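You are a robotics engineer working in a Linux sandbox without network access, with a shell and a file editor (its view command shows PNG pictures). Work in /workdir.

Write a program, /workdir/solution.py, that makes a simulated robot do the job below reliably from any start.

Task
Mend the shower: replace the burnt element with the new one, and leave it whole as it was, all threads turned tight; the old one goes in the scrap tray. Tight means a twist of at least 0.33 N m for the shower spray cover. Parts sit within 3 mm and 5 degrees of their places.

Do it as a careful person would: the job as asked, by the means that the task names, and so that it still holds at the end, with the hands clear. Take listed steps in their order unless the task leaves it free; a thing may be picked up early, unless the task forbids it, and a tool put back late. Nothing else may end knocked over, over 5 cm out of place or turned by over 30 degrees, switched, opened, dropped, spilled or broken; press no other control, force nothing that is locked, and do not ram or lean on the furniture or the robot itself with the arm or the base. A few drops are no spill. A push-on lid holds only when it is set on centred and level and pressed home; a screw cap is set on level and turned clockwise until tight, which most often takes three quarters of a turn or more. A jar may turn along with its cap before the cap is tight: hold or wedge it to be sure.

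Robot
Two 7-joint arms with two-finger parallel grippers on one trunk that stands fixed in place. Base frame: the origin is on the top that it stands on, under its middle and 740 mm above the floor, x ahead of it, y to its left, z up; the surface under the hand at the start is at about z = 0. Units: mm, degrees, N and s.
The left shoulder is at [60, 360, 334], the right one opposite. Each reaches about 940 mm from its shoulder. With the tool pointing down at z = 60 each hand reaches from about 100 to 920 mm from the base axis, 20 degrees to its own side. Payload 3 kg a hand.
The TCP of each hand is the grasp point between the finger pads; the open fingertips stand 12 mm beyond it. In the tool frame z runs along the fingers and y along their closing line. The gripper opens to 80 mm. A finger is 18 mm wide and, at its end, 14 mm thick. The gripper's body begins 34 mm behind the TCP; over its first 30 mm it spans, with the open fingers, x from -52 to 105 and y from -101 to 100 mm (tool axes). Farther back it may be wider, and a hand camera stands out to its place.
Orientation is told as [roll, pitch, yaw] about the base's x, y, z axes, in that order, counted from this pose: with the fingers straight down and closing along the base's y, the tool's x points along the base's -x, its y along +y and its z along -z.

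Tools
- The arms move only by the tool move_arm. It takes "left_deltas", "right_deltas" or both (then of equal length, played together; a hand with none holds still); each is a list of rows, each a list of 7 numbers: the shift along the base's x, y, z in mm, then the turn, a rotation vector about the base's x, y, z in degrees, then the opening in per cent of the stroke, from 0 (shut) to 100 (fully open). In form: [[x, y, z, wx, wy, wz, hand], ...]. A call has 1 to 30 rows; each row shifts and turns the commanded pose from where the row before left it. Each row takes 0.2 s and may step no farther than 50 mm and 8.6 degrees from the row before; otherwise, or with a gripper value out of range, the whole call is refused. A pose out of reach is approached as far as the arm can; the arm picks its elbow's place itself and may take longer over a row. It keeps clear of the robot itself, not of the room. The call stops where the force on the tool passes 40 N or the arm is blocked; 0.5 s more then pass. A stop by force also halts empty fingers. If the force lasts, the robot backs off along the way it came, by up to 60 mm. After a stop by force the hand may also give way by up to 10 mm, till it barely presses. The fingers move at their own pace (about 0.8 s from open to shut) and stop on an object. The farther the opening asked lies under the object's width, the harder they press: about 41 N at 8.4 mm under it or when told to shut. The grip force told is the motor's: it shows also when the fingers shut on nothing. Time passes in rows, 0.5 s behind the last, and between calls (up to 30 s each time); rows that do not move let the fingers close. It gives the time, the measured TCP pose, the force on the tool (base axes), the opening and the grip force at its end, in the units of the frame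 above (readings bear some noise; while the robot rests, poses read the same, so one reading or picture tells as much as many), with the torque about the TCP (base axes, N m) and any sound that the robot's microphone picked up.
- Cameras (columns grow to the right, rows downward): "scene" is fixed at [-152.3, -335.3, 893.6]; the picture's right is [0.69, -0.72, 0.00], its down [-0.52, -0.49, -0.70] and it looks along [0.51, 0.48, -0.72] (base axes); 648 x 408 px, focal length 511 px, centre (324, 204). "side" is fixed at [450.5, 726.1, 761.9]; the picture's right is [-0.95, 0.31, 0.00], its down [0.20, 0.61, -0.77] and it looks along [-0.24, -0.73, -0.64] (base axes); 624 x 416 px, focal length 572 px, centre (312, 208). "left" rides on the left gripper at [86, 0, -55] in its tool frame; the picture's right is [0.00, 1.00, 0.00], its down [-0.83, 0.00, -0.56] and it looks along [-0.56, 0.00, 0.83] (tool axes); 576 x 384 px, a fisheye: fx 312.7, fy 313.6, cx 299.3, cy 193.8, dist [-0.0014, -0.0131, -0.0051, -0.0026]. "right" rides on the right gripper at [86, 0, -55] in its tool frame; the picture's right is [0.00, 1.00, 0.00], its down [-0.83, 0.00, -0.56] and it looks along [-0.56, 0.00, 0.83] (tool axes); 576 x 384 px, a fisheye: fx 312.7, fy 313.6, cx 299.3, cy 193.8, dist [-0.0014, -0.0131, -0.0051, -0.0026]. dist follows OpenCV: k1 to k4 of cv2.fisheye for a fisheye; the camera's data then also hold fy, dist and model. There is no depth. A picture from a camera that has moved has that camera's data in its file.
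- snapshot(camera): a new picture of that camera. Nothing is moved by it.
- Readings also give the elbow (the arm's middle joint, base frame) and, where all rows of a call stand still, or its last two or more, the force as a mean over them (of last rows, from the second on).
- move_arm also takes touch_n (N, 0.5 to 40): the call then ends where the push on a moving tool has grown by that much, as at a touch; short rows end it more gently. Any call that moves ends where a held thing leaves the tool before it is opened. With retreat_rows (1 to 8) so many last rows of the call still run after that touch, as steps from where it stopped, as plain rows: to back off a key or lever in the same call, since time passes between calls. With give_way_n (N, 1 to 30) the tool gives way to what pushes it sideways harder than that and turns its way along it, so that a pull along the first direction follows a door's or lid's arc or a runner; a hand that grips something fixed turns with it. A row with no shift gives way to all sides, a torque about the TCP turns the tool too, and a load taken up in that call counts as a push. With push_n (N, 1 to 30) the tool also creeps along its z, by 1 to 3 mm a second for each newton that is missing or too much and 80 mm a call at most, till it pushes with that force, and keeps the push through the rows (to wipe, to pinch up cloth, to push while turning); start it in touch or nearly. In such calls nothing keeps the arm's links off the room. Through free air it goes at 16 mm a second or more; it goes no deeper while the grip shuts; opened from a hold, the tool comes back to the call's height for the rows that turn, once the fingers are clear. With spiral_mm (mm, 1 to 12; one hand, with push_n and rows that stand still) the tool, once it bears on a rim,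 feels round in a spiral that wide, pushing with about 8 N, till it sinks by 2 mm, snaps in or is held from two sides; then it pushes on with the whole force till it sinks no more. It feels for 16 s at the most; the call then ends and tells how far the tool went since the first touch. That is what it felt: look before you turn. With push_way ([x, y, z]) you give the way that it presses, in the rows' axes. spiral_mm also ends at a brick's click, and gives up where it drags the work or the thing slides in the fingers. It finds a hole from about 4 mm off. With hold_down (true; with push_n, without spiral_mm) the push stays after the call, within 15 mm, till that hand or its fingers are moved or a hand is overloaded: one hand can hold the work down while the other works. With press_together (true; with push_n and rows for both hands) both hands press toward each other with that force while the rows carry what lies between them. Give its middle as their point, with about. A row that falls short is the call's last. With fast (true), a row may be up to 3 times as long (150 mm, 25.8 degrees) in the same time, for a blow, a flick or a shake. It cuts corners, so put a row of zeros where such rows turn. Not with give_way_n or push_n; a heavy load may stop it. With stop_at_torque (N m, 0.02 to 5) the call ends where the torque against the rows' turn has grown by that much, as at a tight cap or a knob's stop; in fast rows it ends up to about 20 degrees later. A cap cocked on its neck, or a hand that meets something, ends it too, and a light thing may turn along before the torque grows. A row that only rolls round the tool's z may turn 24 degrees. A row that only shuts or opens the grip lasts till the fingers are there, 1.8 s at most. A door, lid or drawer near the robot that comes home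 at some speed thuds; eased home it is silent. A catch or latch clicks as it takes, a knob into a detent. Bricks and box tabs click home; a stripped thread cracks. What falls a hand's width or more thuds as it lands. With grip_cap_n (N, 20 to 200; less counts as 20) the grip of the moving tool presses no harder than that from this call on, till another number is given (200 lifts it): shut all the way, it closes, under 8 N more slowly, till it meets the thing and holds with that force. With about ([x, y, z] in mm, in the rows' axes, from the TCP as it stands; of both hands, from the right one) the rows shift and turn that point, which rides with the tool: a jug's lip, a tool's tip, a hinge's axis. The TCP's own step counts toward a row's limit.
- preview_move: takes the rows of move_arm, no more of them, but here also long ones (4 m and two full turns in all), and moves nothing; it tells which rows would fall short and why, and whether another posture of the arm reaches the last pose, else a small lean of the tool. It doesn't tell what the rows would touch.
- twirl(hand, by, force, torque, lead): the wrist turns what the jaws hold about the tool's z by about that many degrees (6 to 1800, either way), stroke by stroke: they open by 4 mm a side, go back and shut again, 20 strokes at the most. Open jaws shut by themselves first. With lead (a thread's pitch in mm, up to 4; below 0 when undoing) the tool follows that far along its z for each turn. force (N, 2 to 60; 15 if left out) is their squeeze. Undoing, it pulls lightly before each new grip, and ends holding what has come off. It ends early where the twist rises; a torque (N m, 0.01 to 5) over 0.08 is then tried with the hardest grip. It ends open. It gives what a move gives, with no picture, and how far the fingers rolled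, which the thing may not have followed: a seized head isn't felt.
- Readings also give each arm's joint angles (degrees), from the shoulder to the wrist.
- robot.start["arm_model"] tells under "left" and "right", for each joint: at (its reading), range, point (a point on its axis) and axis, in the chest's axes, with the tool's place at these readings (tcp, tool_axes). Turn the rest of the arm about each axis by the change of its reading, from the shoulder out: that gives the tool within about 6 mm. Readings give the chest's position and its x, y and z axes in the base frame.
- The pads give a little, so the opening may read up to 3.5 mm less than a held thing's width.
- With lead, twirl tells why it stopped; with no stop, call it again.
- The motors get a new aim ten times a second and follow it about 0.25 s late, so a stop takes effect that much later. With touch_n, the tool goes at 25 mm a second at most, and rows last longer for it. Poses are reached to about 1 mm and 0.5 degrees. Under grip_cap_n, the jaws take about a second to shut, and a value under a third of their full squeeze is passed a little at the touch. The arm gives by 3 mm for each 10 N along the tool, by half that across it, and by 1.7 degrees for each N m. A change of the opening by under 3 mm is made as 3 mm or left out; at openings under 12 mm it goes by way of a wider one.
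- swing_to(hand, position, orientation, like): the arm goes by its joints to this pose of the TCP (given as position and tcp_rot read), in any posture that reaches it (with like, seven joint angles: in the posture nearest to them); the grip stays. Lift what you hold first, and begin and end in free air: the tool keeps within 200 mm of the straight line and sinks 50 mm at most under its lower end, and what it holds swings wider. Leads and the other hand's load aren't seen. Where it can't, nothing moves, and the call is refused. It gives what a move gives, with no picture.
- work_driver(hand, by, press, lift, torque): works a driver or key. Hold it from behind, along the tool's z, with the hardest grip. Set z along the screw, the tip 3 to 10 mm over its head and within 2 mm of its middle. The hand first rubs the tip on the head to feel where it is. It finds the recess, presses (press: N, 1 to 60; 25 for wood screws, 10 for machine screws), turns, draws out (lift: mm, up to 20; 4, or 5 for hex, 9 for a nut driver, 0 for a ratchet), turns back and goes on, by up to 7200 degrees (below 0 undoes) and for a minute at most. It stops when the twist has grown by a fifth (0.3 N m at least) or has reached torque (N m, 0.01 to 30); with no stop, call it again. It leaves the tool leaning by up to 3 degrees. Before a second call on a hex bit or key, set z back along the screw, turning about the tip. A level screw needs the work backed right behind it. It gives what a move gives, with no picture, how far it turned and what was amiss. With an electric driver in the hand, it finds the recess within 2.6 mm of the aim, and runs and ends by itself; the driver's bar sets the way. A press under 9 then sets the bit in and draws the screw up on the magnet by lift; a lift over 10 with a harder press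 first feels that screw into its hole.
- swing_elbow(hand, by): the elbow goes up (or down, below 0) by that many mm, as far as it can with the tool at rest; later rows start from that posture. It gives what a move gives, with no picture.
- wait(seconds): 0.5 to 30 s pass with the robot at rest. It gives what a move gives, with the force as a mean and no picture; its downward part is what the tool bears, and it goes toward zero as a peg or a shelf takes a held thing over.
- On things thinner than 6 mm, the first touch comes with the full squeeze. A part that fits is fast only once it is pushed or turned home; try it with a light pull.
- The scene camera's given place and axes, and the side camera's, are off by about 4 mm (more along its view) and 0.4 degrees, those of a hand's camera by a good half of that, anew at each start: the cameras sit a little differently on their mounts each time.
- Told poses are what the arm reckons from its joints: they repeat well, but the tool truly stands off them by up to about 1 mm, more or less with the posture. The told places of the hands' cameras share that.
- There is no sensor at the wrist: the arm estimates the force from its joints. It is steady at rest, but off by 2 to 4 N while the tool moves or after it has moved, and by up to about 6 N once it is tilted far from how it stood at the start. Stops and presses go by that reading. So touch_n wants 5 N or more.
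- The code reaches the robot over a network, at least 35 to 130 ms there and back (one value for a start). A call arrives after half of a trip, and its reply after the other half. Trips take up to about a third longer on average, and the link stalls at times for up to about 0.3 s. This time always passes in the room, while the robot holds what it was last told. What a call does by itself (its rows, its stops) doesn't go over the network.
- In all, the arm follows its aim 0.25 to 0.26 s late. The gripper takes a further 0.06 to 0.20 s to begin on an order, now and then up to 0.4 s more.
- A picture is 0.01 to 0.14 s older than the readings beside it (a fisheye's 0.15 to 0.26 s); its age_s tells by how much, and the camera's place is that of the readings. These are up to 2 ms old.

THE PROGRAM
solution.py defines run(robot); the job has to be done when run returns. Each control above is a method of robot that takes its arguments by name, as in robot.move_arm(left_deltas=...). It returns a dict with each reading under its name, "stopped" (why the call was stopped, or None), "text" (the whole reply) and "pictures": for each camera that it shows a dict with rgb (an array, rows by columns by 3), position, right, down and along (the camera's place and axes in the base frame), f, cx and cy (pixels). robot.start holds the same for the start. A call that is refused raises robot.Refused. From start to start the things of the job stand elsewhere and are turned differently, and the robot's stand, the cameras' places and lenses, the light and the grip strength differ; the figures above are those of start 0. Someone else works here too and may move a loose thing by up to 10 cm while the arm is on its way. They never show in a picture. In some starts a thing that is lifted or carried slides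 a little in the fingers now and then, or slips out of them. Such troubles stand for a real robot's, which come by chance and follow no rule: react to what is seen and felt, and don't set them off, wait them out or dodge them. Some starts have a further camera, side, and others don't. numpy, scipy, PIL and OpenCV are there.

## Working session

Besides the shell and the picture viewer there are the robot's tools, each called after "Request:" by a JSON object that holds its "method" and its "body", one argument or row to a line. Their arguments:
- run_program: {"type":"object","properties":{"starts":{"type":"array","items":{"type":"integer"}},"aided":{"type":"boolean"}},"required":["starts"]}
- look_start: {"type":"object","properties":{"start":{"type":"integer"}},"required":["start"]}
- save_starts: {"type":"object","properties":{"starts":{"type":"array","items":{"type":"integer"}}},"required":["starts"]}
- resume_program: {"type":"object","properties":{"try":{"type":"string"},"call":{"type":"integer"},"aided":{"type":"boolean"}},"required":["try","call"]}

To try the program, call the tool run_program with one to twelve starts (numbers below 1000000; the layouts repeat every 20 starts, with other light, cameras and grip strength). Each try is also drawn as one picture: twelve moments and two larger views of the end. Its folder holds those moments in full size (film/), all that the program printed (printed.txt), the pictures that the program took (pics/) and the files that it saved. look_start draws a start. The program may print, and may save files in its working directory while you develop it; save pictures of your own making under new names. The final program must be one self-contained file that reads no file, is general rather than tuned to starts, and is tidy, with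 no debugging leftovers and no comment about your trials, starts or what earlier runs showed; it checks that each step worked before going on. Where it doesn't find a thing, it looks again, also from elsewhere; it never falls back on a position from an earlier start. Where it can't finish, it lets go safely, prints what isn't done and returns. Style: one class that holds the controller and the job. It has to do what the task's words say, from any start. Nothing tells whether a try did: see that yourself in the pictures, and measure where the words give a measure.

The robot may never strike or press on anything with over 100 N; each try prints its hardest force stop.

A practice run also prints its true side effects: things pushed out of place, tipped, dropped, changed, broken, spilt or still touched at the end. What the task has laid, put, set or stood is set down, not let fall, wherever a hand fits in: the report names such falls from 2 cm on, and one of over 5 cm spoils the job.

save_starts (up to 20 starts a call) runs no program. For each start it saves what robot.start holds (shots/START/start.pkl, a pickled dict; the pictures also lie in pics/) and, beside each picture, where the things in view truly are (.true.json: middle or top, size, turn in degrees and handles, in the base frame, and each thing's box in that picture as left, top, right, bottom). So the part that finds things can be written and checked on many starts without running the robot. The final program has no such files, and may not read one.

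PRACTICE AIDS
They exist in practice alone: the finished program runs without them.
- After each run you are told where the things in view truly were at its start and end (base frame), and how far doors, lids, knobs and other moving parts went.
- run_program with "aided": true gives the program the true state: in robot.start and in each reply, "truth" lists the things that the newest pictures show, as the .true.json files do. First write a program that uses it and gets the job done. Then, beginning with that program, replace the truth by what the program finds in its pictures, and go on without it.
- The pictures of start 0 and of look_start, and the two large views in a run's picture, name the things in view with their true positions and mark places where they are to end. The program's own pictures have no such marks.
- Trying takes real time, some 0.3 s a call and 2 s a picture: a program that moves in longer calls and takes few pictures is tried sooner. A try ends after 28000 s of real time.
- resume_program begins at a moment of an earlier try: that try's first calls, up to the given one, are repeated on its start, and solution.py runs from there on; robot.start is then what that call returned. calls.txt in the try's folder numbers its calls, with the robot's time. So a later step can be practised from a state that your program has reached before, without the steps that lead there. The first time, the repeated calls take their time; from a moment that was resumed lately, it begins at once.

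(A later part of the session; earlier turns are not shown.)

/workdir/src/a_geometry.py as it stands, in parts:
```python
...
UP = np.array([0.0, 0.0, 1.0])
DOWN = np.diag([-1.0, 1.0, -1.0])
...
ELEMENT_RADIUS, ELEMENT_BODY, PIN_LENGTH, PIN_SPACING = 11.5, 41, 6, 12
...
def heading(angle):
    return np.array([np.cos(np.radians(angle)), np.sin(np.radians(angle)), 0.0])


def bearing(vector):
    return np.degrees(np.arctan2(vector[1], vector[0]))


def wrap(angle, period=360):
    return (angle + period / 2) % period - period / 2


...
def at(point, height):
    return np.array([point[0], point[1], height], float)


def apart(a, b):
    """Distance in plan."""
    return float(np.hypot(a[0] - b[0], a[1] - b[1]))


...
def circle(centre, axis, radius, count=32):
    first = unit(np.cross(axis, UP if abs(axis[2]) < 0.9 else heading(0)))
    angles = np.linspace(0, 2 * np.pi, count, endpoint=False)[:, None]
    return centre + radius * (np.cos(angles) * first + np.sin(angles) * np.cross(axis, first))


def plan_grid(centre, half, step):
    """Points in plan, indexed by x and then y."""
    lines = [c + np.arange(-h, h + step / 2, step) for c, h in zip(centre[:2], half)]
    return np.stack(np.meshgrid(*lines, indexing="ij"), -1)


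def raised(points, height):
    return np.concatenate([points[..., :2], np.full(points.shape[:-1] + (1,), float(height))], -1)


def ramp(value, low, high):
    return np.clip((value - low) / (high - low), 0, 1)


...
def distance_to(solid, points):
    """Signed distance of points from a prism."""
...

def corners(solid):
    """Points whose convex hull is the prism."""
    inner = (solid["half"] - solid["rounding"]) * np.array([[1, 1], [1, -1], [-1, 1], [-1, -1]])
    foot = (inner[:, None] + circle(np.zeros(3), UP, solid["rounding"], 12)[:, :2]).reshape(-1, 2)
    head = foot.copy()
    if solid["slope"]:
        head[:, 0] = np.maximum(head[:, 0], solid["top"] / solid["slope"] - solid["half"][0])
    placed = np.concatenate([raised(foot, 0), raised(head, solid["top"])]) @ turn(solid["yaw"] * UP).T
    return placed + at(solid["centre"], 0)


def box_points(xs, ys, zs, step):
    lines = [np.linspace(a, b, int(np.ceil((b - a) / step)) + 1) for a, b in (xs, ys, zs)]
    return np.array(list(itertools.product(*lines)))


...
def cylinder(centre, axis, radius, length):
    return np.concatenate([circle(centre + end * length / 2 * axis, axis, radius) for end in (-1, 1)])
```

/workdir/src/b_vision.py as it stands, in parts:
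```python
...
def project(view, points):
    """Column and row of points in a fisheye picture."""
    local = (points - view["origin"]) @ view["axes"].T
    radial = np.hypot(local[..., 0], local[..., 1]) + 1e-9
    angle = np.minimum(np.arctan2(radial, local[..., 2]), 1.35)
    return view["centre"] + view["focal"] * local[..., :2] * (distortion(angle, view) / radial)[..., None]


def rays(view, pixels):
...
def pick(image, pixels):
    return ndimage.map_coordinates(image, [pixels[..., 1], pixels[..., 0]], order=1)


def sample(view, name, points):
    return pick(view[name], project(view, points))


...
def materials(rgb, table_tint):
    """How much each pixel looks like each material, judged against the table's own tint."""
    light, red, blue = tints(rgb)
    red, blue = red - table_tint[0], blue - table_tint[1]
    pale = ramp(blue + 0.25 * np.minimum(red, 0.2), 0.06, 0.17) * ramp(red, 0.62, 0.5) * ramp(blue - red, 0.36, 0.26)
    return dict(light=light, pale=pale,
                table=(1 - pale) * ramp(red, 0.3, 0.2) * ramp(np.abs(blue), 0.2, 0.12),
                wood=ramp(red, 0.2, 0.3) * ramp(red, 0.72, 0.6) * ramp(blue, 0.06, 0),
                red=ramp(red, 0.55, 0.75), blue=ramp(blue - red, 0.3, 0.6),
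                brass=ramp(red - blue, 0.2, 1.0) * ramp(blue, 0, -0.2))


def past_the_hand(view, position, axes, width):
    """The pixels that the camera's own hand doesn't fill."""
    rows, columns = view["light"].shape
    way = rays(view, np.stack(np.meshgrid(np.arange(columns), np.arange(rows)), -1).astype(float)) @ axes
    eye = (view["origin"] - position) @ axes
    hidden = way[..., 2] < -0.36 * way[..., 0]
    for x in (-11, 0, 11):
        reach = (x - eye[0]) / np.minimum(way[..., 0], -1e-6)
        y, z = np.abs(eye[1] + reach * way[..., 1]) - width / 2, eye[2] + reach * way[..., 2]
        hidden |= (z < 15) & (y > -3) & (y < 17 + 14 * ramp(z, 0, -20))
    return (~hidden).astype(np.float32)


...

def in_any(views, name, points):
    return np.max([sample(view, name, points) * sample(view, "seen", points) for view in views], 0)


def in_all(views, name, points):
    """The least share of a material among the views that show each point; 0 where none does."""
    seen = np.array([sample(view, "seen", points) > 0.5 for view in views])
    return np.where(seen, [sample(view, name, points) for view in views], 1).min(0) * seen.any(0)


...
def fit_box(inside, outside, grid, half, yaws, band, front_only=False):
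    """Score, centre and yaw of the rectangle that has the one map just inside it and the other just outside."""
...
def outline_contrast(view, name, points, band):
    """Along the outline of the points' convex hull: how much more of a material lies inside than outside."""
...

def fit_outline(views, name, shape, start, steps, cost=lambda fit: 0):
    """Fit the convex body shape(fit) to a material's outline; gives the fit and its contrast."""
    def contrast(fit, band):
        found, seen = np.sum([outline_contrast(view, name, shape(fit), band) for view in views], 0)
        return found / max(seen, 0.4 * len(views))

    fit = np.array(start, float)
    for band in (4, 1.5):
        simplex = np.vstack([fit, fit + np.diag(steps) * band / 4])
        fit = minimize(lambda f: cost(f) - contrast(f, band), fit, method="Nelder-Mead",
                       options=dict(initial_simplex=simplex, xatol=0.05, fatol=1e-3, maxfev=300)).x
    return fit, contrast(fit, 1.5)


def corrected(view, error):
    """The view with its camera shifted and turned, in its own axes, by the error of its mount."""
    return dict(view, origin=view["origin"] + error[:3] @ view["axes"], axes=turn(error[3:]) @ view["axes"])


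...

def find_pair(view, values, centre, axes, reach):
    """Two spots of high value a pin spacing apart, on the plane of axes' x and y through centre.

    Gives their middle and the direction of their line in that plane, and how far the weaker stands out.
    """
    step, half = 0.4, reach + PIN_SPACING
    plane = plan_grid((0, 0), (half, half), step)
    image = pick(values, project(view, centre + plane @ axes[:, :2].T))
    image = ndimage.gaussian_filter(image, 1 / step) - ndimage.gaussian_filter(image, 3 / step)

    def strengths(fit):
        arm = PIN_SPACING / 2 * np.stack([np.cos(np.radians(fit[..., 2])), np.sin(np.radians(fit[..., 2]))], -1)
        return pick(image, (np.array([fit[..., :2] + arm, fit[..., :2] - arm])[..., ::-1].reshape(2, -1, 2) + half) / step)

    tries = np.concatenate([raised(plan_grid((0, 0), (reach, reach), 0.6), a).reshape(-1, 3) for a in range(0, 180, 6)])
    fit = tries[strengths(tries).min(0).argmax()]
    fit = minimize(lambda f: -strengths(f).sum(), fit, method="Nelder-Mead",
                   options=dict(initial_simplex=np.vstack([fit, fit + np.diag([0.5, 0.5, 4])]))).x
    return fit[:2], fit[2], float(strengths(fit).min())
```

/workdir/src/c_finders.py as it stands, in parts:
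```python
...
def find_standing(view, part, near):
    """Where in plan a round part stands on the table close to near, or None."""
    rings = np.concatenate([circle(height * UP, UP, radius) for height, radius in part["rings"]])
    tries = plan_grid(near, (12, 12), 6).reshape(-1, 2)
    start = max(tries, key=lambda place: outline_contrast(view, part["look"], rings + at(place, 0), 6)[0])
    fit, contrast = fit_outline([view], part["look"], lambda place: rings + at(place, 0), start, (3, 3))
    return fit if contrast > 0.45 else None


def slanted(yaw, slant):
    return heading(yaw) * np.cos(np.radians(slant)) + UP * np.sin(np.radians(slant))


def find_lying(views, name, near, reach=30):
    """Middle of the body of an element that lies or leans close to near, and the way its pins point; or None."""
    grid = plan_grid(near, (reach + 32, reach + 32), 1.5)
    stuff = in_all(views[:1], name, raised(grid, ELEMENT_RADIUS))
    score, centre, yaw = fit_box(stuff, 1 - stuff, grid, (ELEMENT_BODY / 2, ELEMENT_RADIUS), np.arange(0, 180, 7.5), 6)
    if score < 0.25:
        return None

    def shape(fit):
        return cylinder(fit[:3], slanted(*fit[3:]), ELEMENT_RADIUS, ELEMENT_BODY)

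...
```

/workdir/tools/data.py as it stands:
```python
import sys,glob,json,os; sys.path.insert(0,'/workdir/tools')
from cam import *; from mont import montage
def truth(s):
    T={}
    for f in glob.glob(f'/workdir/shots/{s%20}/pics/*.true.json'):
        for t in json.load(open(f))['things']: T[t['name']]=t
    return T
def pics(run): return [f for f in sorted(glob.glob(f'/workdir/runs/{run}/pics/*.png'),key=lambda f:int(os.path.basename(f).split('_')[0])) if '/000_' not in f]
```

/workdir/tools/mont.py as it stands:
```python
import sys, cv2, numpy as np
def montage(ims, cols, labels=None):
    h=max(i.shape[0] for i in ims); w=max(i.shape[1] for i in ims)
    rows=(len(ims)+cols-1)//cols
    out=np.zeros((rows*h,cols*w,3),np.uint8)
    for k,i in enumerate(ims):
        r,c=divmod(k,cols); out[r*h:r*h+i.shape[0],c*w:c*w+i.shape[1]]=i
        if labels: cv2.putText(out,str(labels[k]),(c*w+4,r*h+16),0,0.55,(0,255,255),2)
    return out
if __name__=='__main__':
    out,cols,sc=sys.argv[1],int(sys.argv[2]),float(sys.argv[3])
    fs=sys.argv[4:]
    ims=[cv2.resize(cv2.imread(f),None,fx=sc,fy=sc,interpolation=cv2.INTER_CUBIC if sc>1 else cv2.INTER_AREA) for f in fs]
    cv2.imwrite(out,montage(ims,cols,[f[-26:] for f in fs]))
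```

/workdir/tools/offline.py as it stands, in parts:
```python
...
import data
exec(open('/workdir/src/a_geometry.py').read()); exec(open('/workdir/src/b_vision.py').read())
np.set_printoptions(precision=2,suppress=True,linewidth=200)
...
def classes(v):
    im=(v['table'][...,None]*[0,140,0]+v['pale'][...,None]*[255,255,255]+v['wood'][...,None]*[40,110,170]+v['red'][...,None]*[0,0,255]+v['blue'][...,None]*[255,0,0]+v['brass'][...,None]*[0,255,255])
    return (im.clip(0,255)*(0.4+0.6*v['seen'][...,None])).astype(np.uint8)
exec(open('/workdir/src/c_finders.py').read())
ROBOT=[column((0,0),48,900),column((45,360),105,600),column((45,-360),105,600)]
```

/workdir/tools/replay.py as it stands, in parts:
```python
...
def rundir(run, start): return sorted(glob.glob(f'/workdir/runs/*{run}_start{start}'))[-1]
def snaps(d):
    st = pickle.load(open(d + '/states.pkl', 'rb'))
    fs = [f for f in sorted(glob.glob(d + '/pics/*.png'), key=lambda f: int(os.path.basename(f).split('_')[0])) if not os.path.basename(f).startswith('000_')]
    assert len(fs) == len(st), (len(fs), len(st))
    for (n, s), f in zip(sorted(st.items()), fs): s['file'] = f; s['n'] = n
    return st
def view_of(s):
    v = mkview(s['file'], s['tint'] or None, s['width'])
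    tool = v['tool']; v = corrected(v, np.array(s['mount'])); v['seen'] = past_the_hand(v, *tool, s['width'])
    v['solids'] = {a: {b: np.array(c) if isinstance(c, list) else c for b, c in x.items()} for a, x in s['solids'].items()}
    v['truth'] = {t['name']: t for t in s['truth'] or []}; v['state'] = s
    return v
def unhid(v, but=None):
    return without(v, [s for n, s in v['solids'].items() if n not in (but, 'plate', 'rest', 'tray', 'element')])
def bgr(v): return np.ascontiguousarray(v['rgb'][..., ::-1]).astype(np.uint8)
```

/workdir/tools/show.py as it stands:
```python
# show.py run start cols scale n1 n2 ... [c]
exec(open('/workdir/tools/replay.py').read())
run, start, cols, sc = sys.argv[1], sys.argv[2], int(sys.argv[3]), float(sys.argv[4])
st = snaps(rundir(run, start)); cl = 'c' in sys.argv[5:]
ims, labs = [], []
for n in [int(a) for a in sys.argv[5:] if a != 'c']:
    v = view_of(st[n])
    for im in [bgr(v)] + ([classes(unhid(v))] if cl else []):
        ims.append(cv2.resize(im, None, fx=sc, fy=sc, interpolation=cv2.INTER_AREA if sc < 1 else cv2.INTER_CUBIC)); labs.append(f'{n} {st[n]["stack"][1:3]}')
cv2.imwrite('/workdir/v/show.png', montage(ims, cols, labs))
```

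```bash
cd /workdir; python3 - <<'E'
p='src/b_vision.py'; s=open(p).read()
a=s.index('def past_the_hand'); b=s.index('def in_any')
s=s[:a]+'''def all_rays(view, step):
    rows, columns = view["light"].shape
    lines = [np.arange(step / 2 - 0.5, count, step) for count in (columns, rows)]
    return rays(view, np.stack(np.meshgrid(*lines), -1))


def full_size(view, mask):
    return cv2.resize(mask.astype(np.float32), view["light"].shape[::-1], interpolation=cv2.INTER_LINEAR)


def past_the_hand(view, position, axes, width):
    """The pixels that the camera's own hand doesn't fill."""
    way, eye = all_rays(view, 2) @ axes, (view["origin"] - position) @ axes
    hidden = way[..., 2] < -0.36 * way[..., 0]
    for x in np.linspace(-10, 10, 9):
        reach = (x - eye[0]) / np.minimum(way[..., 0], -1e-6)
        y, z = np.abs(eye[1] + reach * way[..., 1]) - width / 2, eye[2] + reach * way[..., 2]
        hidden |= (z < 14) & (y > -2) & (y < 17 + 14 * ramp(z, 0, -20))
    return full_size(view, ~hidden)


def without(view, solids, floor=0):
    """The view with what these solids hide of the level at floor marked as unseen."""
    way = all_rays(view, 4)
    length = (view["origin"][2] - floor) / np.maximum(-way[..., 2], 1e-6)
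    gone, free = np.zeros_like(length), length < 1500
    while (going := free & (gone < length)).any():
        points = view["origin"] + gone[going, None] * way[going]
        gap = np.min([distance_to(solid, points) for solid in solids], 0)
        free[going] = gap > 2
        gone[going] += np.maximum(gap, 6)
    return dict(view, seen=view["seen"] * full_size(view, free))


'''+s[b:]
open(p,'w').write(s)
p='src/a_geometry.py'; s=open(p).read()
a=s.index('def corners'); b=s.index('def box_points')
s=s[:a]+s[b:]
open(p,'w').write(s)
E
python3 -c "
exec(open('/workdir/tools/replay.py').read())
import time
st=snaps(rundir('025',3)); v=view_of(st[29]); t=time.time(); unhid(v); print(time.time()-t)
for s in (0,1,2,8):
    st=snaps(rundir('025',s)); print(s,[(n,x['stack'][1:3]) for n,x in st.items() if set(x['stack'])&{'scrap_old_element','grip_element','pass_element','screw_on_cover'}])
"; python3 tools/show.py 025 1 4 0.55 6 28 144 158 183 186 199 207 c 2>&1 | tail -1
```

```text
0.04849362373352051
0 [(156, ['scrap_old_element', 'mend']), (171, ['look_at', 'scrap_old_element']), (196, ['grip_element', 'move_element']), (200, ['grip_element', 'move_element'])]
1 [(146, ['scrap_old_element', 'mend']), (160, ['look_at', 'scrap_old_element']), (185, ['grip_element', 'fetch_element']), (191, ['grip_element', 'fetch_element']), (207, ['pass_element', 'plug_in_element']), (382, ['look_at', 'locate_part']), (388, ['pick_part', 'screw_on_cover']), (426, ['look_at', 'screw_on_cover'])]
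2 [(139, ['scrap_old_element', 'mend']), (153, ['look_at', 'scrap_old_element'])]
8 [(141, ['scrap_old_element', 'mend']), (155, ['look_at', 'scrap_old_element']), (180, ['grip_element', 'fetch_element']), (185, ['grip_element', 'fetch_element']), (201, ['pass_element', 'plug_in_element']), (368, ['look_at', 'locate_part']), (376, ['pick_part', 'screw_on_cover']), (416, ['look_at', 'screw_on_cover'])]
KeyError: 144
```

```bash
cd /workdir; python3 tools/show.py 025 1 4 0.62 146 160 191 207 382 388 c 2>&1 | tail -1; grep -h "snap" runs/025_start1/log.txt | wc -l; sed -n '/measure_pins()/,/measure_pins ->/p' runs/025_start[18]/log.txt | grep -e find_pair -e "measure_pins ->" -e snap; grep -A1 "find_standing(" runs/025_start[18]/log.txt | grep outline
```

```text
32
      #215 snap left
      find_pair(<view>, <(384, 576)>, [419.7 16.3 203.3], R(0;45,0), 10) -> ([0.40 0.52], 78.46, 0.53)
      #218 snap left
      find_pair(<view>, <(384, 576)>, [419.8 16.1 203.4], R(90;45,-0), 10) -> ([1.80 1.60], 88.09, 0.52)
      #221 snap left
      find_pair(<view>, <(384, 576)>, [419.2 16.3 203.2], R(180;45,0), 10) -> ([0.60 3.4], 76.51, 0.52)
    measure_pins -> ([0.46 1.90 0.00], 81.02)
      #209 snap left
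      find_pair(<view>, <(384, 576)>, [419.3 16.8 202.4], R(-0;45,-0), 10) -> ([0.80 2.4], 90.03, 0.55)
      #212 snap left
      find_pair(<view>, <(384, 576)>, [419.6 17.0 202.2], R(90;45,0), 10) -> ([-0.60 2.0], 88.09, 0.53)
      #215 snap left
      find_pair(<view>, <(384, 576)>, [419.7 16.4 202.7], R(180;45,0), 10) -> ([0.00 1.73], 90.00, 0.54)
    measure_pins -> ([0.23 1.95 0.00], 89.37)
runs/025_start1/log.txt-          outline ([406.1 -100.9], 0.69)
runs/025_start1/log.txt-        outline ([405.6 -100.6], 0.70)
runs/025_start1/log.txt-          outline ([499.8 -322.6], 0.85)
runs/025_start1/log.txt-        outline ([498.6 -320.7], 0.62)
runs/025_start1/log.txt-          outline ([420.5 122.0], 0.75)
runs/025_start1/log.txt-        outline ([421.2 122.0], 0.66)
runs/025_start8/log.txt-          outline ([477.2 -63.5], 0.72)
runs/025_start8/log.txt-        outline ([477.8 -62.8], 0.57)
runs/025_start8/log.txt-          outline ([440.3 140.0], 0.73)
runs/025_start8/log.txt-        outline ([439.1 139.8], 0.65)
runs/025_start8/log.txt-          outline ([400.7 -198.0], 0.72)
runs/025_start8/log.txt-        outline ([401.6 -198.5], 0.56)
```

View /workdir/v/show.png

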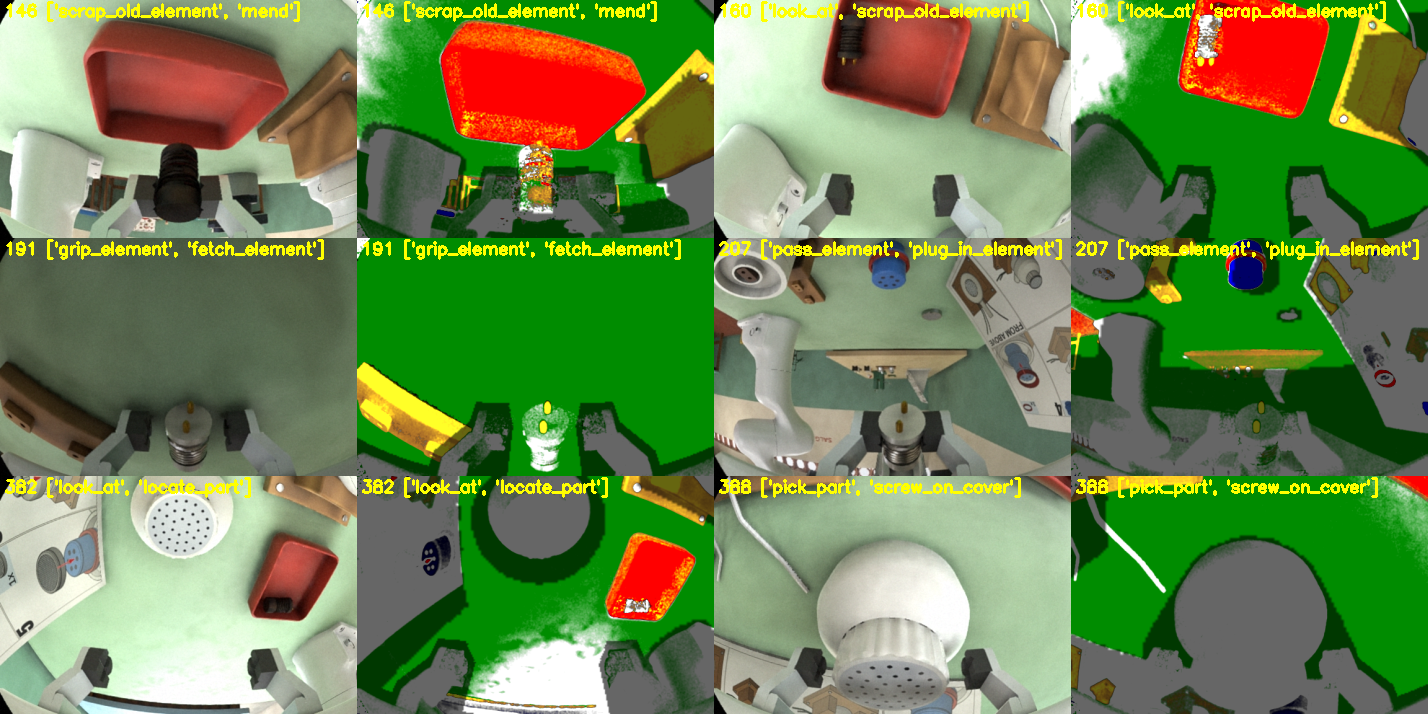

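```bash
cd /workdir; cat > /tmp/t.py <<'E'
exec(open('/workdir/tools/replay.py').read())
ims=[];labs=[]
for r,s in (('024',1),('025',1),('025',8)):
    st=snaps(rundir(r,s))
    for n in [n for n in st if 'measure_pins' in st[n]['stack']]:
        v=view_of(st[n]); pos,e=st[n]['poses']['right']; ax=Rotation.from_euler('xyz',e,degrees=True).as_matrix()@DOWN
        p=project(v,np.array(pos)+30*ax[:,2]).astype(int)
        if not ims: cv2.imwrite('v/m2.png',bgr(v))
        for im in (bgr(v),cv2.cvtColor((v['brass']*255).astype(np.uint8),cv2.COLOR_GRAY2BGR)):
            ims.append(cv2.resize(im[p[1]-60:p[1]+60,p[0]-60:p[0]+60],None,fx=2,fy=2,interpolation=cv2.INTER_CUBIC)); labs.append(f's{s} {n} {p}')
m=montage(ims,6,labs); f=cv2.imread('v/m2.png'); f=cv2.copyMakeBorder(f,0,0,0,m.shape[1]-f.shape[1],0)
cv2.imwrite('v/m.png',np.vstack([m,f]))
E
python3 /tmp/t.py
```

```text
(no output)
```

View /workdir/v/m.png

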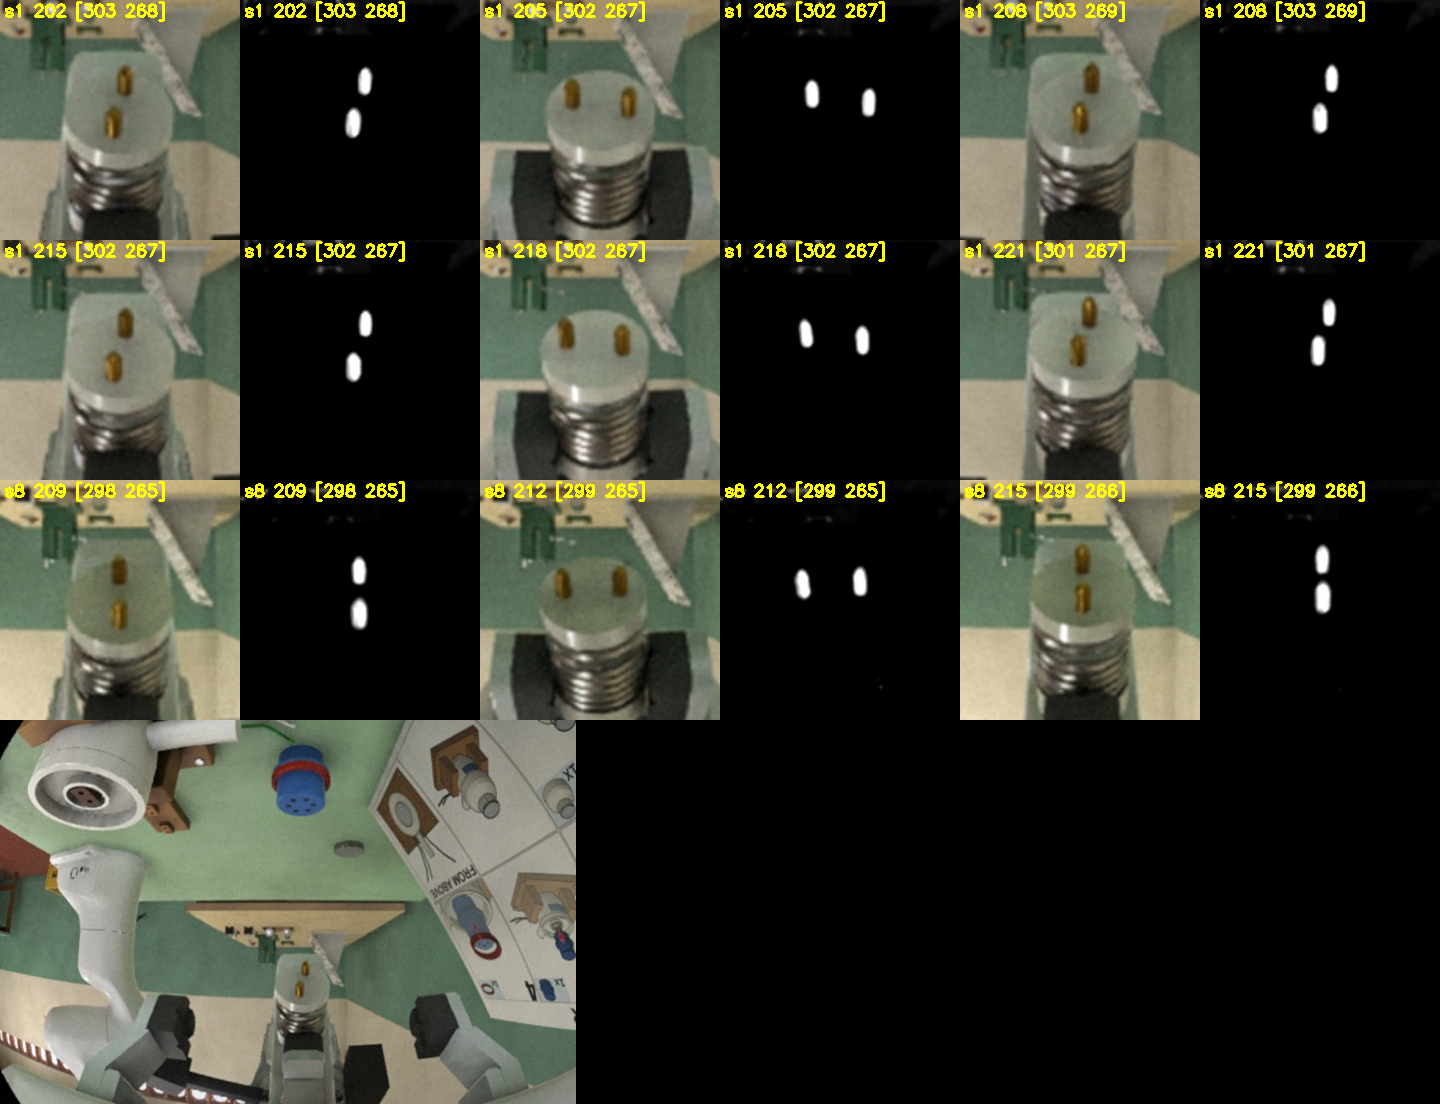

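```bash
cd /workdir; python3 - <<'E'
p='src/b_vision.py'; s=open(p).read()
a=s.index('def find_pair')
s=s[:a]+'''def find_pair(view, values, centre, axes, reach):
    """Two spots of high value a pin spacing apart, on the plane of axes' x and y through centre.

    Gives their middle and the direction of their line in that plane, or None.
    """
    step, half = 0.4, reach + PIN_SPACING
    plane = plan_grid((0, 0), (half, half), step)
    image = pick(values, project(view, centre + plane @ axes[:, :2].T))
    image = ndimage.gaussian_filter(image, 1 / step) - ndimage.gaussian_filter(image, 4 / step)
    middles = plan_grid((0, 0), (reach, reach), 0.6).reshape(-1, 1, 2)
    arms = np.array([PIN_SPACING / 2 * heading(angle)[:2] for angle in range(0, 180, 6)])
    pairs = np.array([middles + arms, middles - arms]).reshape(2, -1, 2)
    strengths = pick(image, (pairs[..., ::-1] + half) / step).min(0)
    if strengths.max() < 0.15:
        return None
    spots, weights = pairs[:, strengths.argmax()], np.maximum(image - 0.3 * strengths.max(), 0)
    for _ in range(3):
        near = weights * (np.linalg.norm(plane - spots[:, None, None], axis=-1) < 5.5)
        spots = np.tensordot(near, plane, 2) / near.sum((1, 2))[:, None]
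    return (spots.mean(0), bearing(spots[0] - spots[1])) if abs(apart(*spots) - PIN_SPACING) < 2 else None
'''
s=s.replace('''    pale = ramp(blue + 0.25 * np.minimum(red, 0.2), 0.06, 0.17) * ramp(red, 0.62, 0.5) * ramp(blue - red, 0.36, 0.26)
    return dict(light=light, pale=pale,
                table=(1 - pale) * ramp(red, 0.3, 0.2) * ramp(np.abs(blue), 0.2, 0.12),
''','''    grey = ramp(blue + 0.25 * np.minimum(red, 0.2), 0.06, 0.17) * ramp(red, 0.62, 0.5) * ramp(blue - red, 0.36, 0.26)
    dark = ramp(np.median(light) - light, 0.8, 1.1) * ramp(red, 0.75, 0.55) * ramp(blue - red, 0.6, 0.3)
    return dict(light=light, pale=grey * (1 - dark), dark=dark,
                table=(1 - grey) * ramp(red, 0.3, 0.2) * ramp(np.abs(blue), 0.2, 0.12),
''')
open(p,'w').write(s)
E
sed -i "s/+v\['brass'\]\[...,None\]\*\[0,255,255\])/+v['brass'][...,None]*[0,255,255]+v['dark'][...,None]*[255,0,255])/" tools/offline.py
cat > /tmp/t.py <<'E'
exec(open('/workdir/tools/replay.py').read())
for r,s in (('024',1),('025',1),('025',8)):
    st=snaps(rundir(r,s)); rows=[];seen=[];start=None
    for n in [n for n in st if 'measure_pins' in st[n]['stack']]:
        v=view_of(st[n]); pos,e=st[n]['poses']['right']; ax=Rotation.from_euler('xyz',e,degrees=True).as_matrix()@DOWN
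        start=ax if start is None else start
        f=find_pair(v,v['brass'],np.array(pos)+36*ax[:,2],ax,10); print(n,f)
        rows.append(np.hstack([np.eye(2), (ax.T @ start)[:2, :2]])); seen.append(f[0])
    print(np.linalg.lstsq(np.vstack(rows), np.concatenate(seen), rcond=None)[:2])
for r,s in (('024',1),('025',0),('025',1),('025',2),('025',8)):
    st=snaps(rundir(r,s))
    for n in [n for n in st if 'socket_yaw' in st[n]['stack']]:
        v=view_of(st[n]); print(find_pair(v,-v['light'],at(v['solids']['body']['centre'],92),np.eye(3),4))
ims=[];labs=[]
for r,s in (('024',1),('025',0),('025',1),('025',2),('025',8)):
    st=snaps(rundir(r,s))
    for n in [n for n in st if st[n]['stack'][1:3]==['look_at','scrap_old_element']]:
        v=view_of(st[n]); ims+=[bgr(v)[:200,100:480],classes(v)[:200,100:480]]; labs+=[s,s]
cv2.imwrite('v/m.png',montage(ims,4,labs))
E
python3 /tmp/t.py
```

```text
202 (array([ 0.48, -0.09]), np.float64(78.42507753076029))
205 (array([1.02, 0.29]), np.float64(77.74486692024334))
208 (array([0.87, 1.01]), np.float64(77.74900046644586))
(array([ 0.62,  0.47, -0.19, -0.5 ]), array([0.02]))
215 (array([0.39, 0.47]), np.float64(78.4314257442183))
218 (array([1.73, 1.72]), np.float64(80.39425138715289))
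221 (array([0.62, 3.26]), np.float64(77.45686330758765))
(array([ 0.46,  1.86, -0.12, -1.35]), array([0.01]))
209 (array([0.65, 2.54]), np.float64(90.4998399199277))
212 (array([-0.33,  2.09]), np.float64(92.51353212086154))
215 (array([0.01, 1.19]), np.float64(90.42970983230238))
(array([0.34, 1.84, 0.3 , 0.67]), array([0.]))
(array([-0.05,  0.13]), np.float64(89.97192787604551))
(array([0.05, 0.21]), np.float64(89.63107052168347))
(array([-0.23,  0.25]), np.float64(90.41048963975761))
(array([-0.1 ,  0.05]), np.float64(89.7860969318214))
(array([-0.44, -0.09]), np.float64(89.54450078918606))
```

View /workdir/v/m.png

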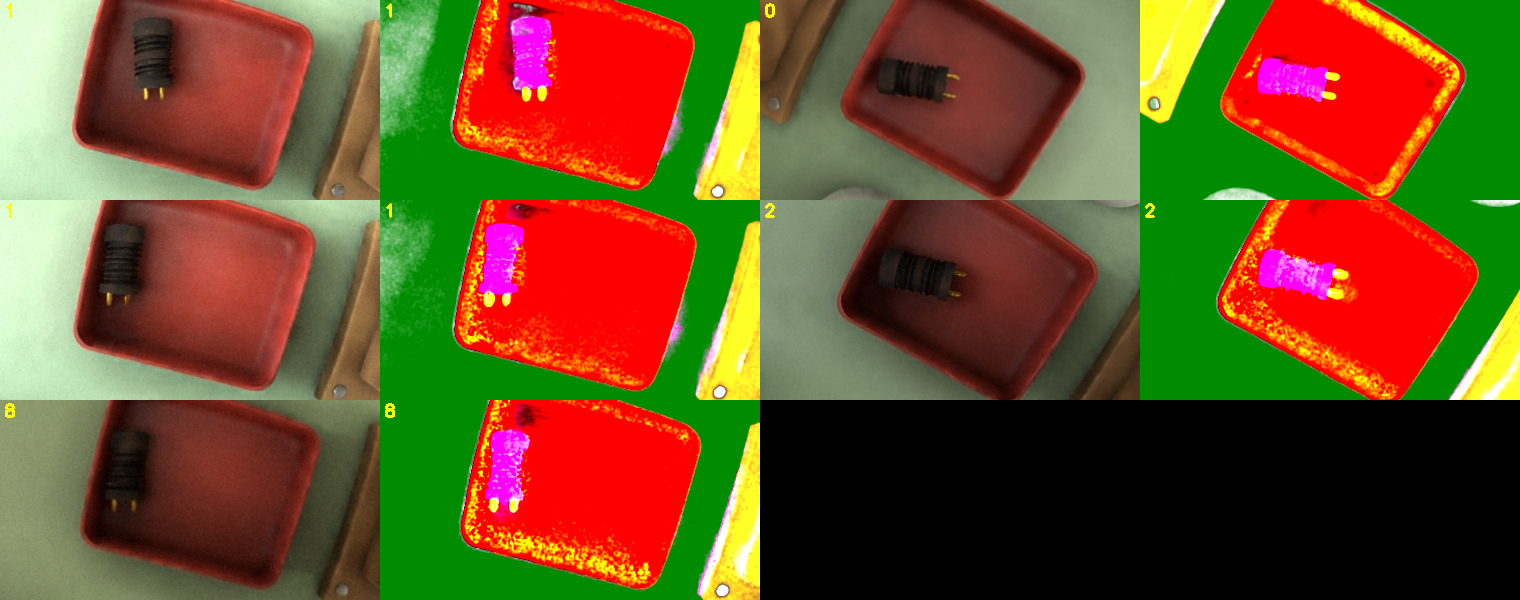

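```bash
cd /workdir; sed -i 's/np.median(light) - light, 0.8, 1.1)/np.median(light) - light, 1.05, 1.35)/' src/b_vision.py; python3 - <<'E'
p='src/b_vision.py'; s=open(p).read()
a=s.index('def fit_outline'); b=s.index('def corrected')
s=s[:a]+'''def fit_outline(views, name, shape, start, steps, cost=lambda fit: 0, bands=(4, 1.5)):
    """Fit the convex bodies shape(fit) to a material's outline; gives the fit and its contrast."""
    def contrast(fit, band):
        found = np.array([outline_contrast(view, name, body, band) for body in shape(fit) for view in views])
        return found[:, 0].mean() / max(found[:, 1].mean(), 0.4)

    fit = np.array(start, float)
    for band in bands:
        simplex = np.vstack([fit, fit + np.diag(steps) * band / 4])
        fit = minimize(lambda f: cost(f) - contrast(f, band), fit, method="Nelder-Mead",
                       options=dict(initial_simplex=simplex, xatol=0.2, fatol=2e-3, maxfev=200)).x
    return fit, contrast(fit, bands[-1])


'''+s[b:]
open(p,'w').write(s)
p='src/c_finders.py'; s=open(p).read()
s=s.replace('lambda place: rings + at(place, 0)','lambda place: [rings + at(place, 0)]')
a=s.index('def find_lying')
s=s[:a]+'''def find_lying(views, name, near, reach=20):
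    """Middle of the body of an element that lies or leans close to near, and the way its pins point; or None."""
    grid = plan_grid(near, (reach + 32, reach + 32), 1.5)
    stuff = in_all(views[:1], name, raised(grid, near[2]))
    score, centre, yaw = fit_box(stuff, 1 - stuff, grid, (ELEMENT_BODY / 2, 10), np.arange(0, 180, 7.5), 6)
    if score < 0.25:
        return None

    def ceramic_ends(fit):
        axis = slanted(*fit[3:])
        return [cylinder(fit[:3] + out * axis, axis, ELEMENT_RADIUS, length) for out, length in ((-15.25, 10.5), (17.75, 5.5))]

    def unlikely(fit):
        lowest = fit[2] - ELEMENT_BODY / 2 * abs(np.sin(np.radians(fit[4]))) - ELEMENT_RADIUS * np.cos(np.radians(fit[4]))
        return 0.0015 * abs(fit[4]) + 0.03 * abs(lowest - near[2] + ELEMENT_RADIUS)

    def pins(fit):
        """How much more brass there is just beyond the base than farther out."""
        axis = slanted(*fit[3:])
        close, far = (np.concatenate([circle(fit[:3] + out * axis, axis, 6, 24) for out in outs]) for outs in ((23, 25), (31, 33)))
        return np.mean([np.sort(sample(view, "brass", close))[-6:].mean() - sample(view, "brass", far).mean() for view in views])

    fits = [fit_outline(views, name, ceramic_ends, [*centre, near[2] + abs(slant) / 3, yaw + way, slant], (3, 3, 2, 8, 8), unlikely, (3, 1.5))
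            for way in (0, 180) for slant in (0, -22, 22)]
    fit, contrast = max(fits, key=lambda found: found[1] - unlikely(found[0]) + 0.1 * pins(found[0]))
    DEBUG.append((score, contrast, pins(fit), sorted(c - unlikely(f) + 0.1 * pins(f) for f, c in fits if abs(wrap(f[3] - fit[3])) > 90)[-1] - (contrast - unlikely(fit) + 0.1 * pins(fit))))
    return (fit[:3], slanted(*fit[3:])) if contrast > 0.3 else None
DEBUG=[]
'''
open(p,'w').write(s)
E
cat > tools/t_elem.py <<'E'
exec(open('/workdir/tools/replay.py').read())
import time
from multiprocessing import Pool
def job(d):
    st=snaps(d); out=[]
    ns=[n for n in st if st[n]['stack'][1:3] in (['look_at','locate_element'],) or st[n]['stack'][1]=='grip_element']
    prev=None
    for n in ns:
        v=view_of(st[n]); t=v['truth'].get('new element'); u=unhid(v)
        c=np.array(t['centre'],float) if t else None
        aimed=t is not None and np.linalg.norm(project(v,c)-[290,150])<150 and np.linalg.norm(c-v['origin'])<330
        if not aimed:
            way=rays(v,np.array([290.,90])); g=v['origin']+way*(11.5-v['origin'][2])/way[2]; DEBUG.clear()
            r=find_lying([u],'pale',g,100)
            if r and (t is None or apart(r[0],c)>15): out.append(f'{d[-10:]} {n} FALSE {r} {np.round(DEBUG,2)}')
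            prev=None; continue
        for vs in [[u]]+([[prev[0],u]] if prev and apart(prev[1],c)<1 and st[n]['stack'][1]!='grip_element' else []):
            DEBUG.clear(); t0=time.time(); r=find_lying(vs,'pale',at(c+[6,-5,0],11.5),100 if len(vs)==1 else 20); dt=time.time()-t0
            if r is None: out.append(f'{d[-10:]} {n} {len(vs)} MISS {np.round(DEBUG,2)}'); continue
            e=r[0]+3*r[1]-c
            out.append(f'{d[-10:]} {n} {len(vs)} {st[n]["stack"][1][:4]} along {e@r[1]:5.1f} side {e@np.cross(UP,r[1]):5.1f} z {e[2]:5.1f} yaw {bearing(r[1]):5.0f} err {wrap(bearing(r[1])-t["yaw"]-90,180):5.1f} slant {np.degrees(np.arcsin(r[1][2])):4.0f}/{t["tilt"]-90} {np.round(DEBUG[0],2)} {dt:.1f}s')
        prev=(u,c)
    return '\n'.join(out)
if __name__=='__main__':
    for r in Pool(2).imap(job,[d for a in sys.argv[1:] for d in sorted(glob.glob(f'runs/{a}*'))]): print(r)
E
OMP_NUM_THREADS=1 python3 tools/t_elem.py 025
```

```text
025_start0 28 1 look along  -0.3 side  -0.4 z  -0.5 yaw    70 err  -0.3 slant    0/0 [ 0.66  0.37  0.56 -0.15] 0.8s
025_start0 38 1 look along  -0.1 side  -0.3 z  -0.5 yaw    70 err  -0.4 slant    0/0 [ 0.67  0.38  0.53 -0.16] 0.8s
025_start0 38 2 look along  -0.2 side  -0.3 z  -0.5 yaw    69 err  -0.6 slant    0/0 [ 0.67  0.37  0.55 -0.15] 1.0s
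025_start0 43 1 look along  -0.4 side   0.3 z  -0.6 yaw    70 err  -0.2 slant   -1/0 [ 0.63  0.43  0.99 -0.18] 0.8s
025_start0 43 2 look along  -0.3 side  -0.1 z  -0.5 yaw    70 err  -0.5 slant   -0/0 [ 0.67  0.4   0.75 -0.21] 1.2s
025_start0 183 1 look along  -0.1 side  -0.1 z  -0.5 yaw    70 err  -0.4 slant    0/0 [ 0.67  0.39  0.49 -0.15] 0.8s
025_start0 183 2 look along  -0.3 side  -0.0 z  -0.5 yaw    70 err  -0.3 slant   -0/0 [ 0.63  0.4   0.73 -0.21] 1.0s
025_start0 188 1 look along   0.0 side  -1.2 z  -1.7 yaw    70 err  -0.1 slant   -1/0 [ 0.65  0.46  0.98 -0.2 ] 0.7s
025_start0 188 2 look along  -0.0 side  -0.2 z  -0.5 yaw    70 err  -0.3 slant   -0/0 [ 0.68  0.41  0.73 -0.18] 1.0s
025_start0 196 1 grip along  -2.7 side -10.8 z   3.6 yaw    87 err  17.1 slant   10/0 [ 0.55  0.38  1.   -0.09] 0.8s
025_start0 200 FALSE (array([ 358.48, -191.87,   12.77]), array([-0.11,  0.99,  0.06])) [[ 0.41  0.31  0.81 -0.12]]
025_start0 220 1 look along   0.4 side  -0.9 z   0.5 yaw    56 err   0.9 slant    0/0 [ 0.59  0.35  0.94 -0.2 ] 0.7s
025_start0 225 1 MISS [[ 0.57  0.28  1.   -0.09]]
025_start0 225 2 MISS [[ 0.59  0.25  0.97 -0.12]]
025_start1 28 1 look along  -1.2 side  -0.2 z  -0.5 yaw    38 err   0.4 slant    0/0 [ 0.68  0.45  0.94 -0.22] 0.8s
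025_start1 33 1 look along  -2.6 side  -0.2 z   0.5 yaw    36 err  -1.6 slant   -3/0 [ 0.63  0.34  0.22 -0.03] 0.9s
025_start1 33 2 look along  -1.4 side  -0.4 z  -0.5 yaw    38 err   0.2 slant    0/0 [ 0.67  0.37  0.67 -0.19] 1.2s
025_start1 172 1 look along  -1.1 side  -0.5 z  -0.5 yaw    39 err   0.6 slant    0/0 [ 0.66  0.46  0.95 -0.23] 0.7s
025_start1 172 2 look along  -1.4 side  -0.7 z  -0.5 yaw    38 err  -0.0 slant   -0/0 [ 0.63  0.38  0.66 -0.19] 1.0s
025_start1 177 1 look along   2.6 side  -0.2 z   0.7 yaw  -142 err  -0.4 slant    3/0 [ 0.66  0.32  0.   -0.  ] 0.8s
025_start1 177 2 look along  -1.3 side  -0.5 z  -0.5 yaw    38 err   0.1 slant   -0/0 [ 0.66  0.39  0.63 -0.18] 1.0s
025_start1 185 1 MISS [[ 0.55  0.25  0.   -0.01]]
025_start2 28 1 look along   0.3 side   0.8 z  -0.5 yaw   -44 err  89.7 slant    0/0 [ 0.68  0.43  0.73 -0.14] 0.8s
025_start2 32 FALSE (array([ 424.86, -229.02,   11.6 ]), array([-0.96,  0.29, -0.  ])) [[ 0.6   0.42  0.   -0.02]]
025_start2 175 1 look along  -0.6 side   0.5 z   0.6 yaw   -45 err  89.3 slant   -4/0 [ 0.55  0.36  0.92 -0.13] 0.9s
025_start2 180 1 look along  -0.1 side   0.5 z  -0.5 yaw   -45 err  89.2 slant   -0/0 [ 0.65  0.45  1.   -0.2 ] 1.0s
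025_start2 180 2 look along  -0.1 side   0.5 z  -0.5 yaw   -45 err  89.3 slant   -0/0 [ 0.55  0.39  0.98 -0.17] 1.0s
025_start2 187 1 look along  -0.5 side   0.6 z  -0.5 yaw   -44 err  89.6 slant    0/0 [ 0.69  0.5   0.88 -0.22] 0.8s
025_start2 187 2 look along  -0.3 side   0.6 z  -0.5 yaw   -44 err  89.6 slant    0/0 [ 0.65  0.47  0.95 -0.24] 1.1s
025_start2 192 1 look along   2.6 side   0.8 z  -0.3 yaw   -43 err -88.7 slant    1/0 [ 0.67  0.3   0.62 -0.1 ] 1.0s
025_start2 192 2 look along  -0.6 side   0.4 z  -0.5 yaw   -44 err  89.5 slant    0/0 [ 0.7   0.4   0.72 -0.19] 1.0s
025_start3 29 1 look along  -0.9 side  -0.6 z   0.4 yaw  -110 err -89.7 slant    2/0 [ 0.63  0.4   0.8  -0.14] 0.8s
025_start3 39 1 look along  -1.4 side  -0.4 z  -0.5 yaw  -109 err -88.9 slant    0/0 [ 0.63  0.36  0.67 -0.11] 0.7s
025_start3 39 2 look along  -1.1 side  -0.6 z  -0.1 yaw  -110 err -89.7 slant    1/0 [ 0.63  0.37  0.77 -0.12] 1.0s
025_start3 49 1 look along  -1.2 side  -0.6 z  -0.2 yaw  -109 err -89.4 slant    1/0 [ 0.64  0.38  0.76 -0.14] 0.8s
025_start3 49 2 look along  -1.3 side  -0.5 z  -0.1 yaw  -109 err -89.2 slant    1/0 [ 0.62  0.37  0.71 -0.12] 0.9s
025_start4 29 1 look along   0.2 side  -0.6 z  -0.0 yaw   102 err  89.1 slant    1/0 [ 0.59  0.36  0.85 -0.17] 0.7s
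025_start4 34 1 MISS [[ 0.57  0.26  0.77 -0.1 ]]
025_start4 34 2 MISS [[ 0.59  0.27  0.81 -0.14]]
025_start5 29 1 look along   0.4 side   0.3 z   0.5 yaw  -180 err   0.2 slant    0/0 [ 0.61  0.46  0.95 -0.2 ] 0.8s
025_start5 43 1 MISS [[ 0.57  0.3   0.65 -0.14]]
025_start5 62 1 look along   0.7 side   0.1 z   0.9 yaw   180 err  -0.2 slant    1/0 [ 0.59  0.46  0.99 -0.25] 0.7s
025_start5 92 1 look along   0.4 side   0.1 z   0.5 yaw  -180 err   0.1 slant    0/0 [ 0.61  0.42  0.96 -0.21] 0.8s
025_start6 29 1 look along   0.8 side  -1.2 z  -3.4 yaw   119 err -33.9 slant  -15/22 [ 0.56  0.32  0.91 -0.03] 0.8s
025_start6 34 1 look along   2.0 side  -0.2 z   1.9 yaw   120 err -33.3 slant   27/22 [ 0.46  0.42  0.65 -0.1 ] 0.7s
025_start6 34 2 look along   1.9 side  -0.5 z   1.6 yaw   118 err -35.2 slant   26/22 [ 0.56  0.35  0.79 -0.11] 1.0s
025_start7 30 1 look along  -1.5 side  -0.2 z   0.5 yaw     0 err   0.4 slant   -0/0 [ 0.71  0.46  0.98 -0.21] 0.8s
025_start7 35 1 MISS [[ 0.5   0.26  0.   -0.  ]]
025_start7 35 2 look along  -1.6 side   0.6 z   0.5 yaw     2 err   1.7 slant   -0/0 [ 0.71  0.33  0.67 -0.19] 0.9s
025_start7 49 1 look along  -1.2 side  -0.4 z   0.5 yaw     0 err   0.0 slant    0/0 [ 0.7   0.43  1.   -0.21] 0.7s
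025_start7 49 2 look along  -1.3 side   0.7 z   0.5 yaw     1 err   1.3 slant   -0/0 [ 0.49  0.31  0.69 -0.2 ] 1.1s
025_start7 54 1 MISS [[ 0.49  0.21  0.65 -0.06]]
025_start7 54 2 MISS [[ 0.71  0.3   0.71 -0.16]]
025_start8 28 1 look along  -0.7 side   0.2 z  -0.5 yaw    92 err  90.0 slant   -0/0 [ 0.7   0.48  0.83 -0.22] 0.7s
025_start8 33 1 look along  -2.7 side   0.8 z   1.9 yaw    90 err  87.7 slant   -8/0 [ 0.67  0.34  1.   -0.14] 0.8s
025_start8 33 2 look along  -0.5 side   0.1 z  -0.6 yaw    92 err -89.8 slant    0/0 [ 0.7   0.36  0.91 -0.15] 1.0s
025_start8 167 1 look along  -0.9 side   0.1 z  -0.5 yaw    92 err  89.5 slant   -0/0 [ 0.7   0.46  0.79 -0.21] 0.7s
025_start8 167 2 look along  -0.8 side  -0.0 z  -0.5 yaw    92 err -90.0 slant   -0/0 [ 0.69  0.35  0.9  -0.16] 1.2s
025_start8 172 1 MISS [[ 0.66  0.28  1.   -0.11]]
025_start8 172 2 look along  -0.7 side   0.1 z  -0.5 yaw    92 err  89.9 slant   -0/0 [ 0.7   0.33  0.89 -0.15] 1.1s
025_start8 180 1 grip along   1.5 side   0.3 z   1.0 yaw    91 err  89.3 slant    4/0 [ 0.53  0.31  0.91 -0.11] 0.9s
025_start8 185 FALSE (array([ 171.22, -182.52,   20.32]), array([-0.03, -0.86,  0.51])) [[ 0.55  0.33  0.   -0.09]]
025_start9 28 1 look along  -0.3 side   0.8 z   0.1 yaw   -22 err -89.9 slant    1/0 [ 0.71  0.52  0.79 -0.15] 0.8s
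025_start9 45 1 look along  -0.5 side   0.8 z  -0.5 yaw   -22 err -89.7 slant   -0/0 [ 0.73  0.53  0.95 -0.21] 0.7s
025_start9 55 1 look along  -0.2 side   0.9 z   0.3 yaw   -22 err -89.6 slant    2/0 [ 0.72  0.51  0.84 -0.14] 0.7s
025_start9 55 2 look along  -0.4 side   1.0 z  -0.4 yaw   -22 err -89.7 slant    0/0 [ 0.72  0.51  0.89 -0.18] 0.8s
025_start9 69 1 look along  -0.2 side   0.7 z  -0.4 yaw   -21 err -89.4 slant    0/0 [ 0.71  0.51  0.78 -0.14] 0.7s
025_start9 94 1 look along  -0.4 side   0.5 z  -0.3 yaw   -22 err -90.0 slant    0/0 [ 0.76  0.5   0.73 -0.16] 0.7s
```

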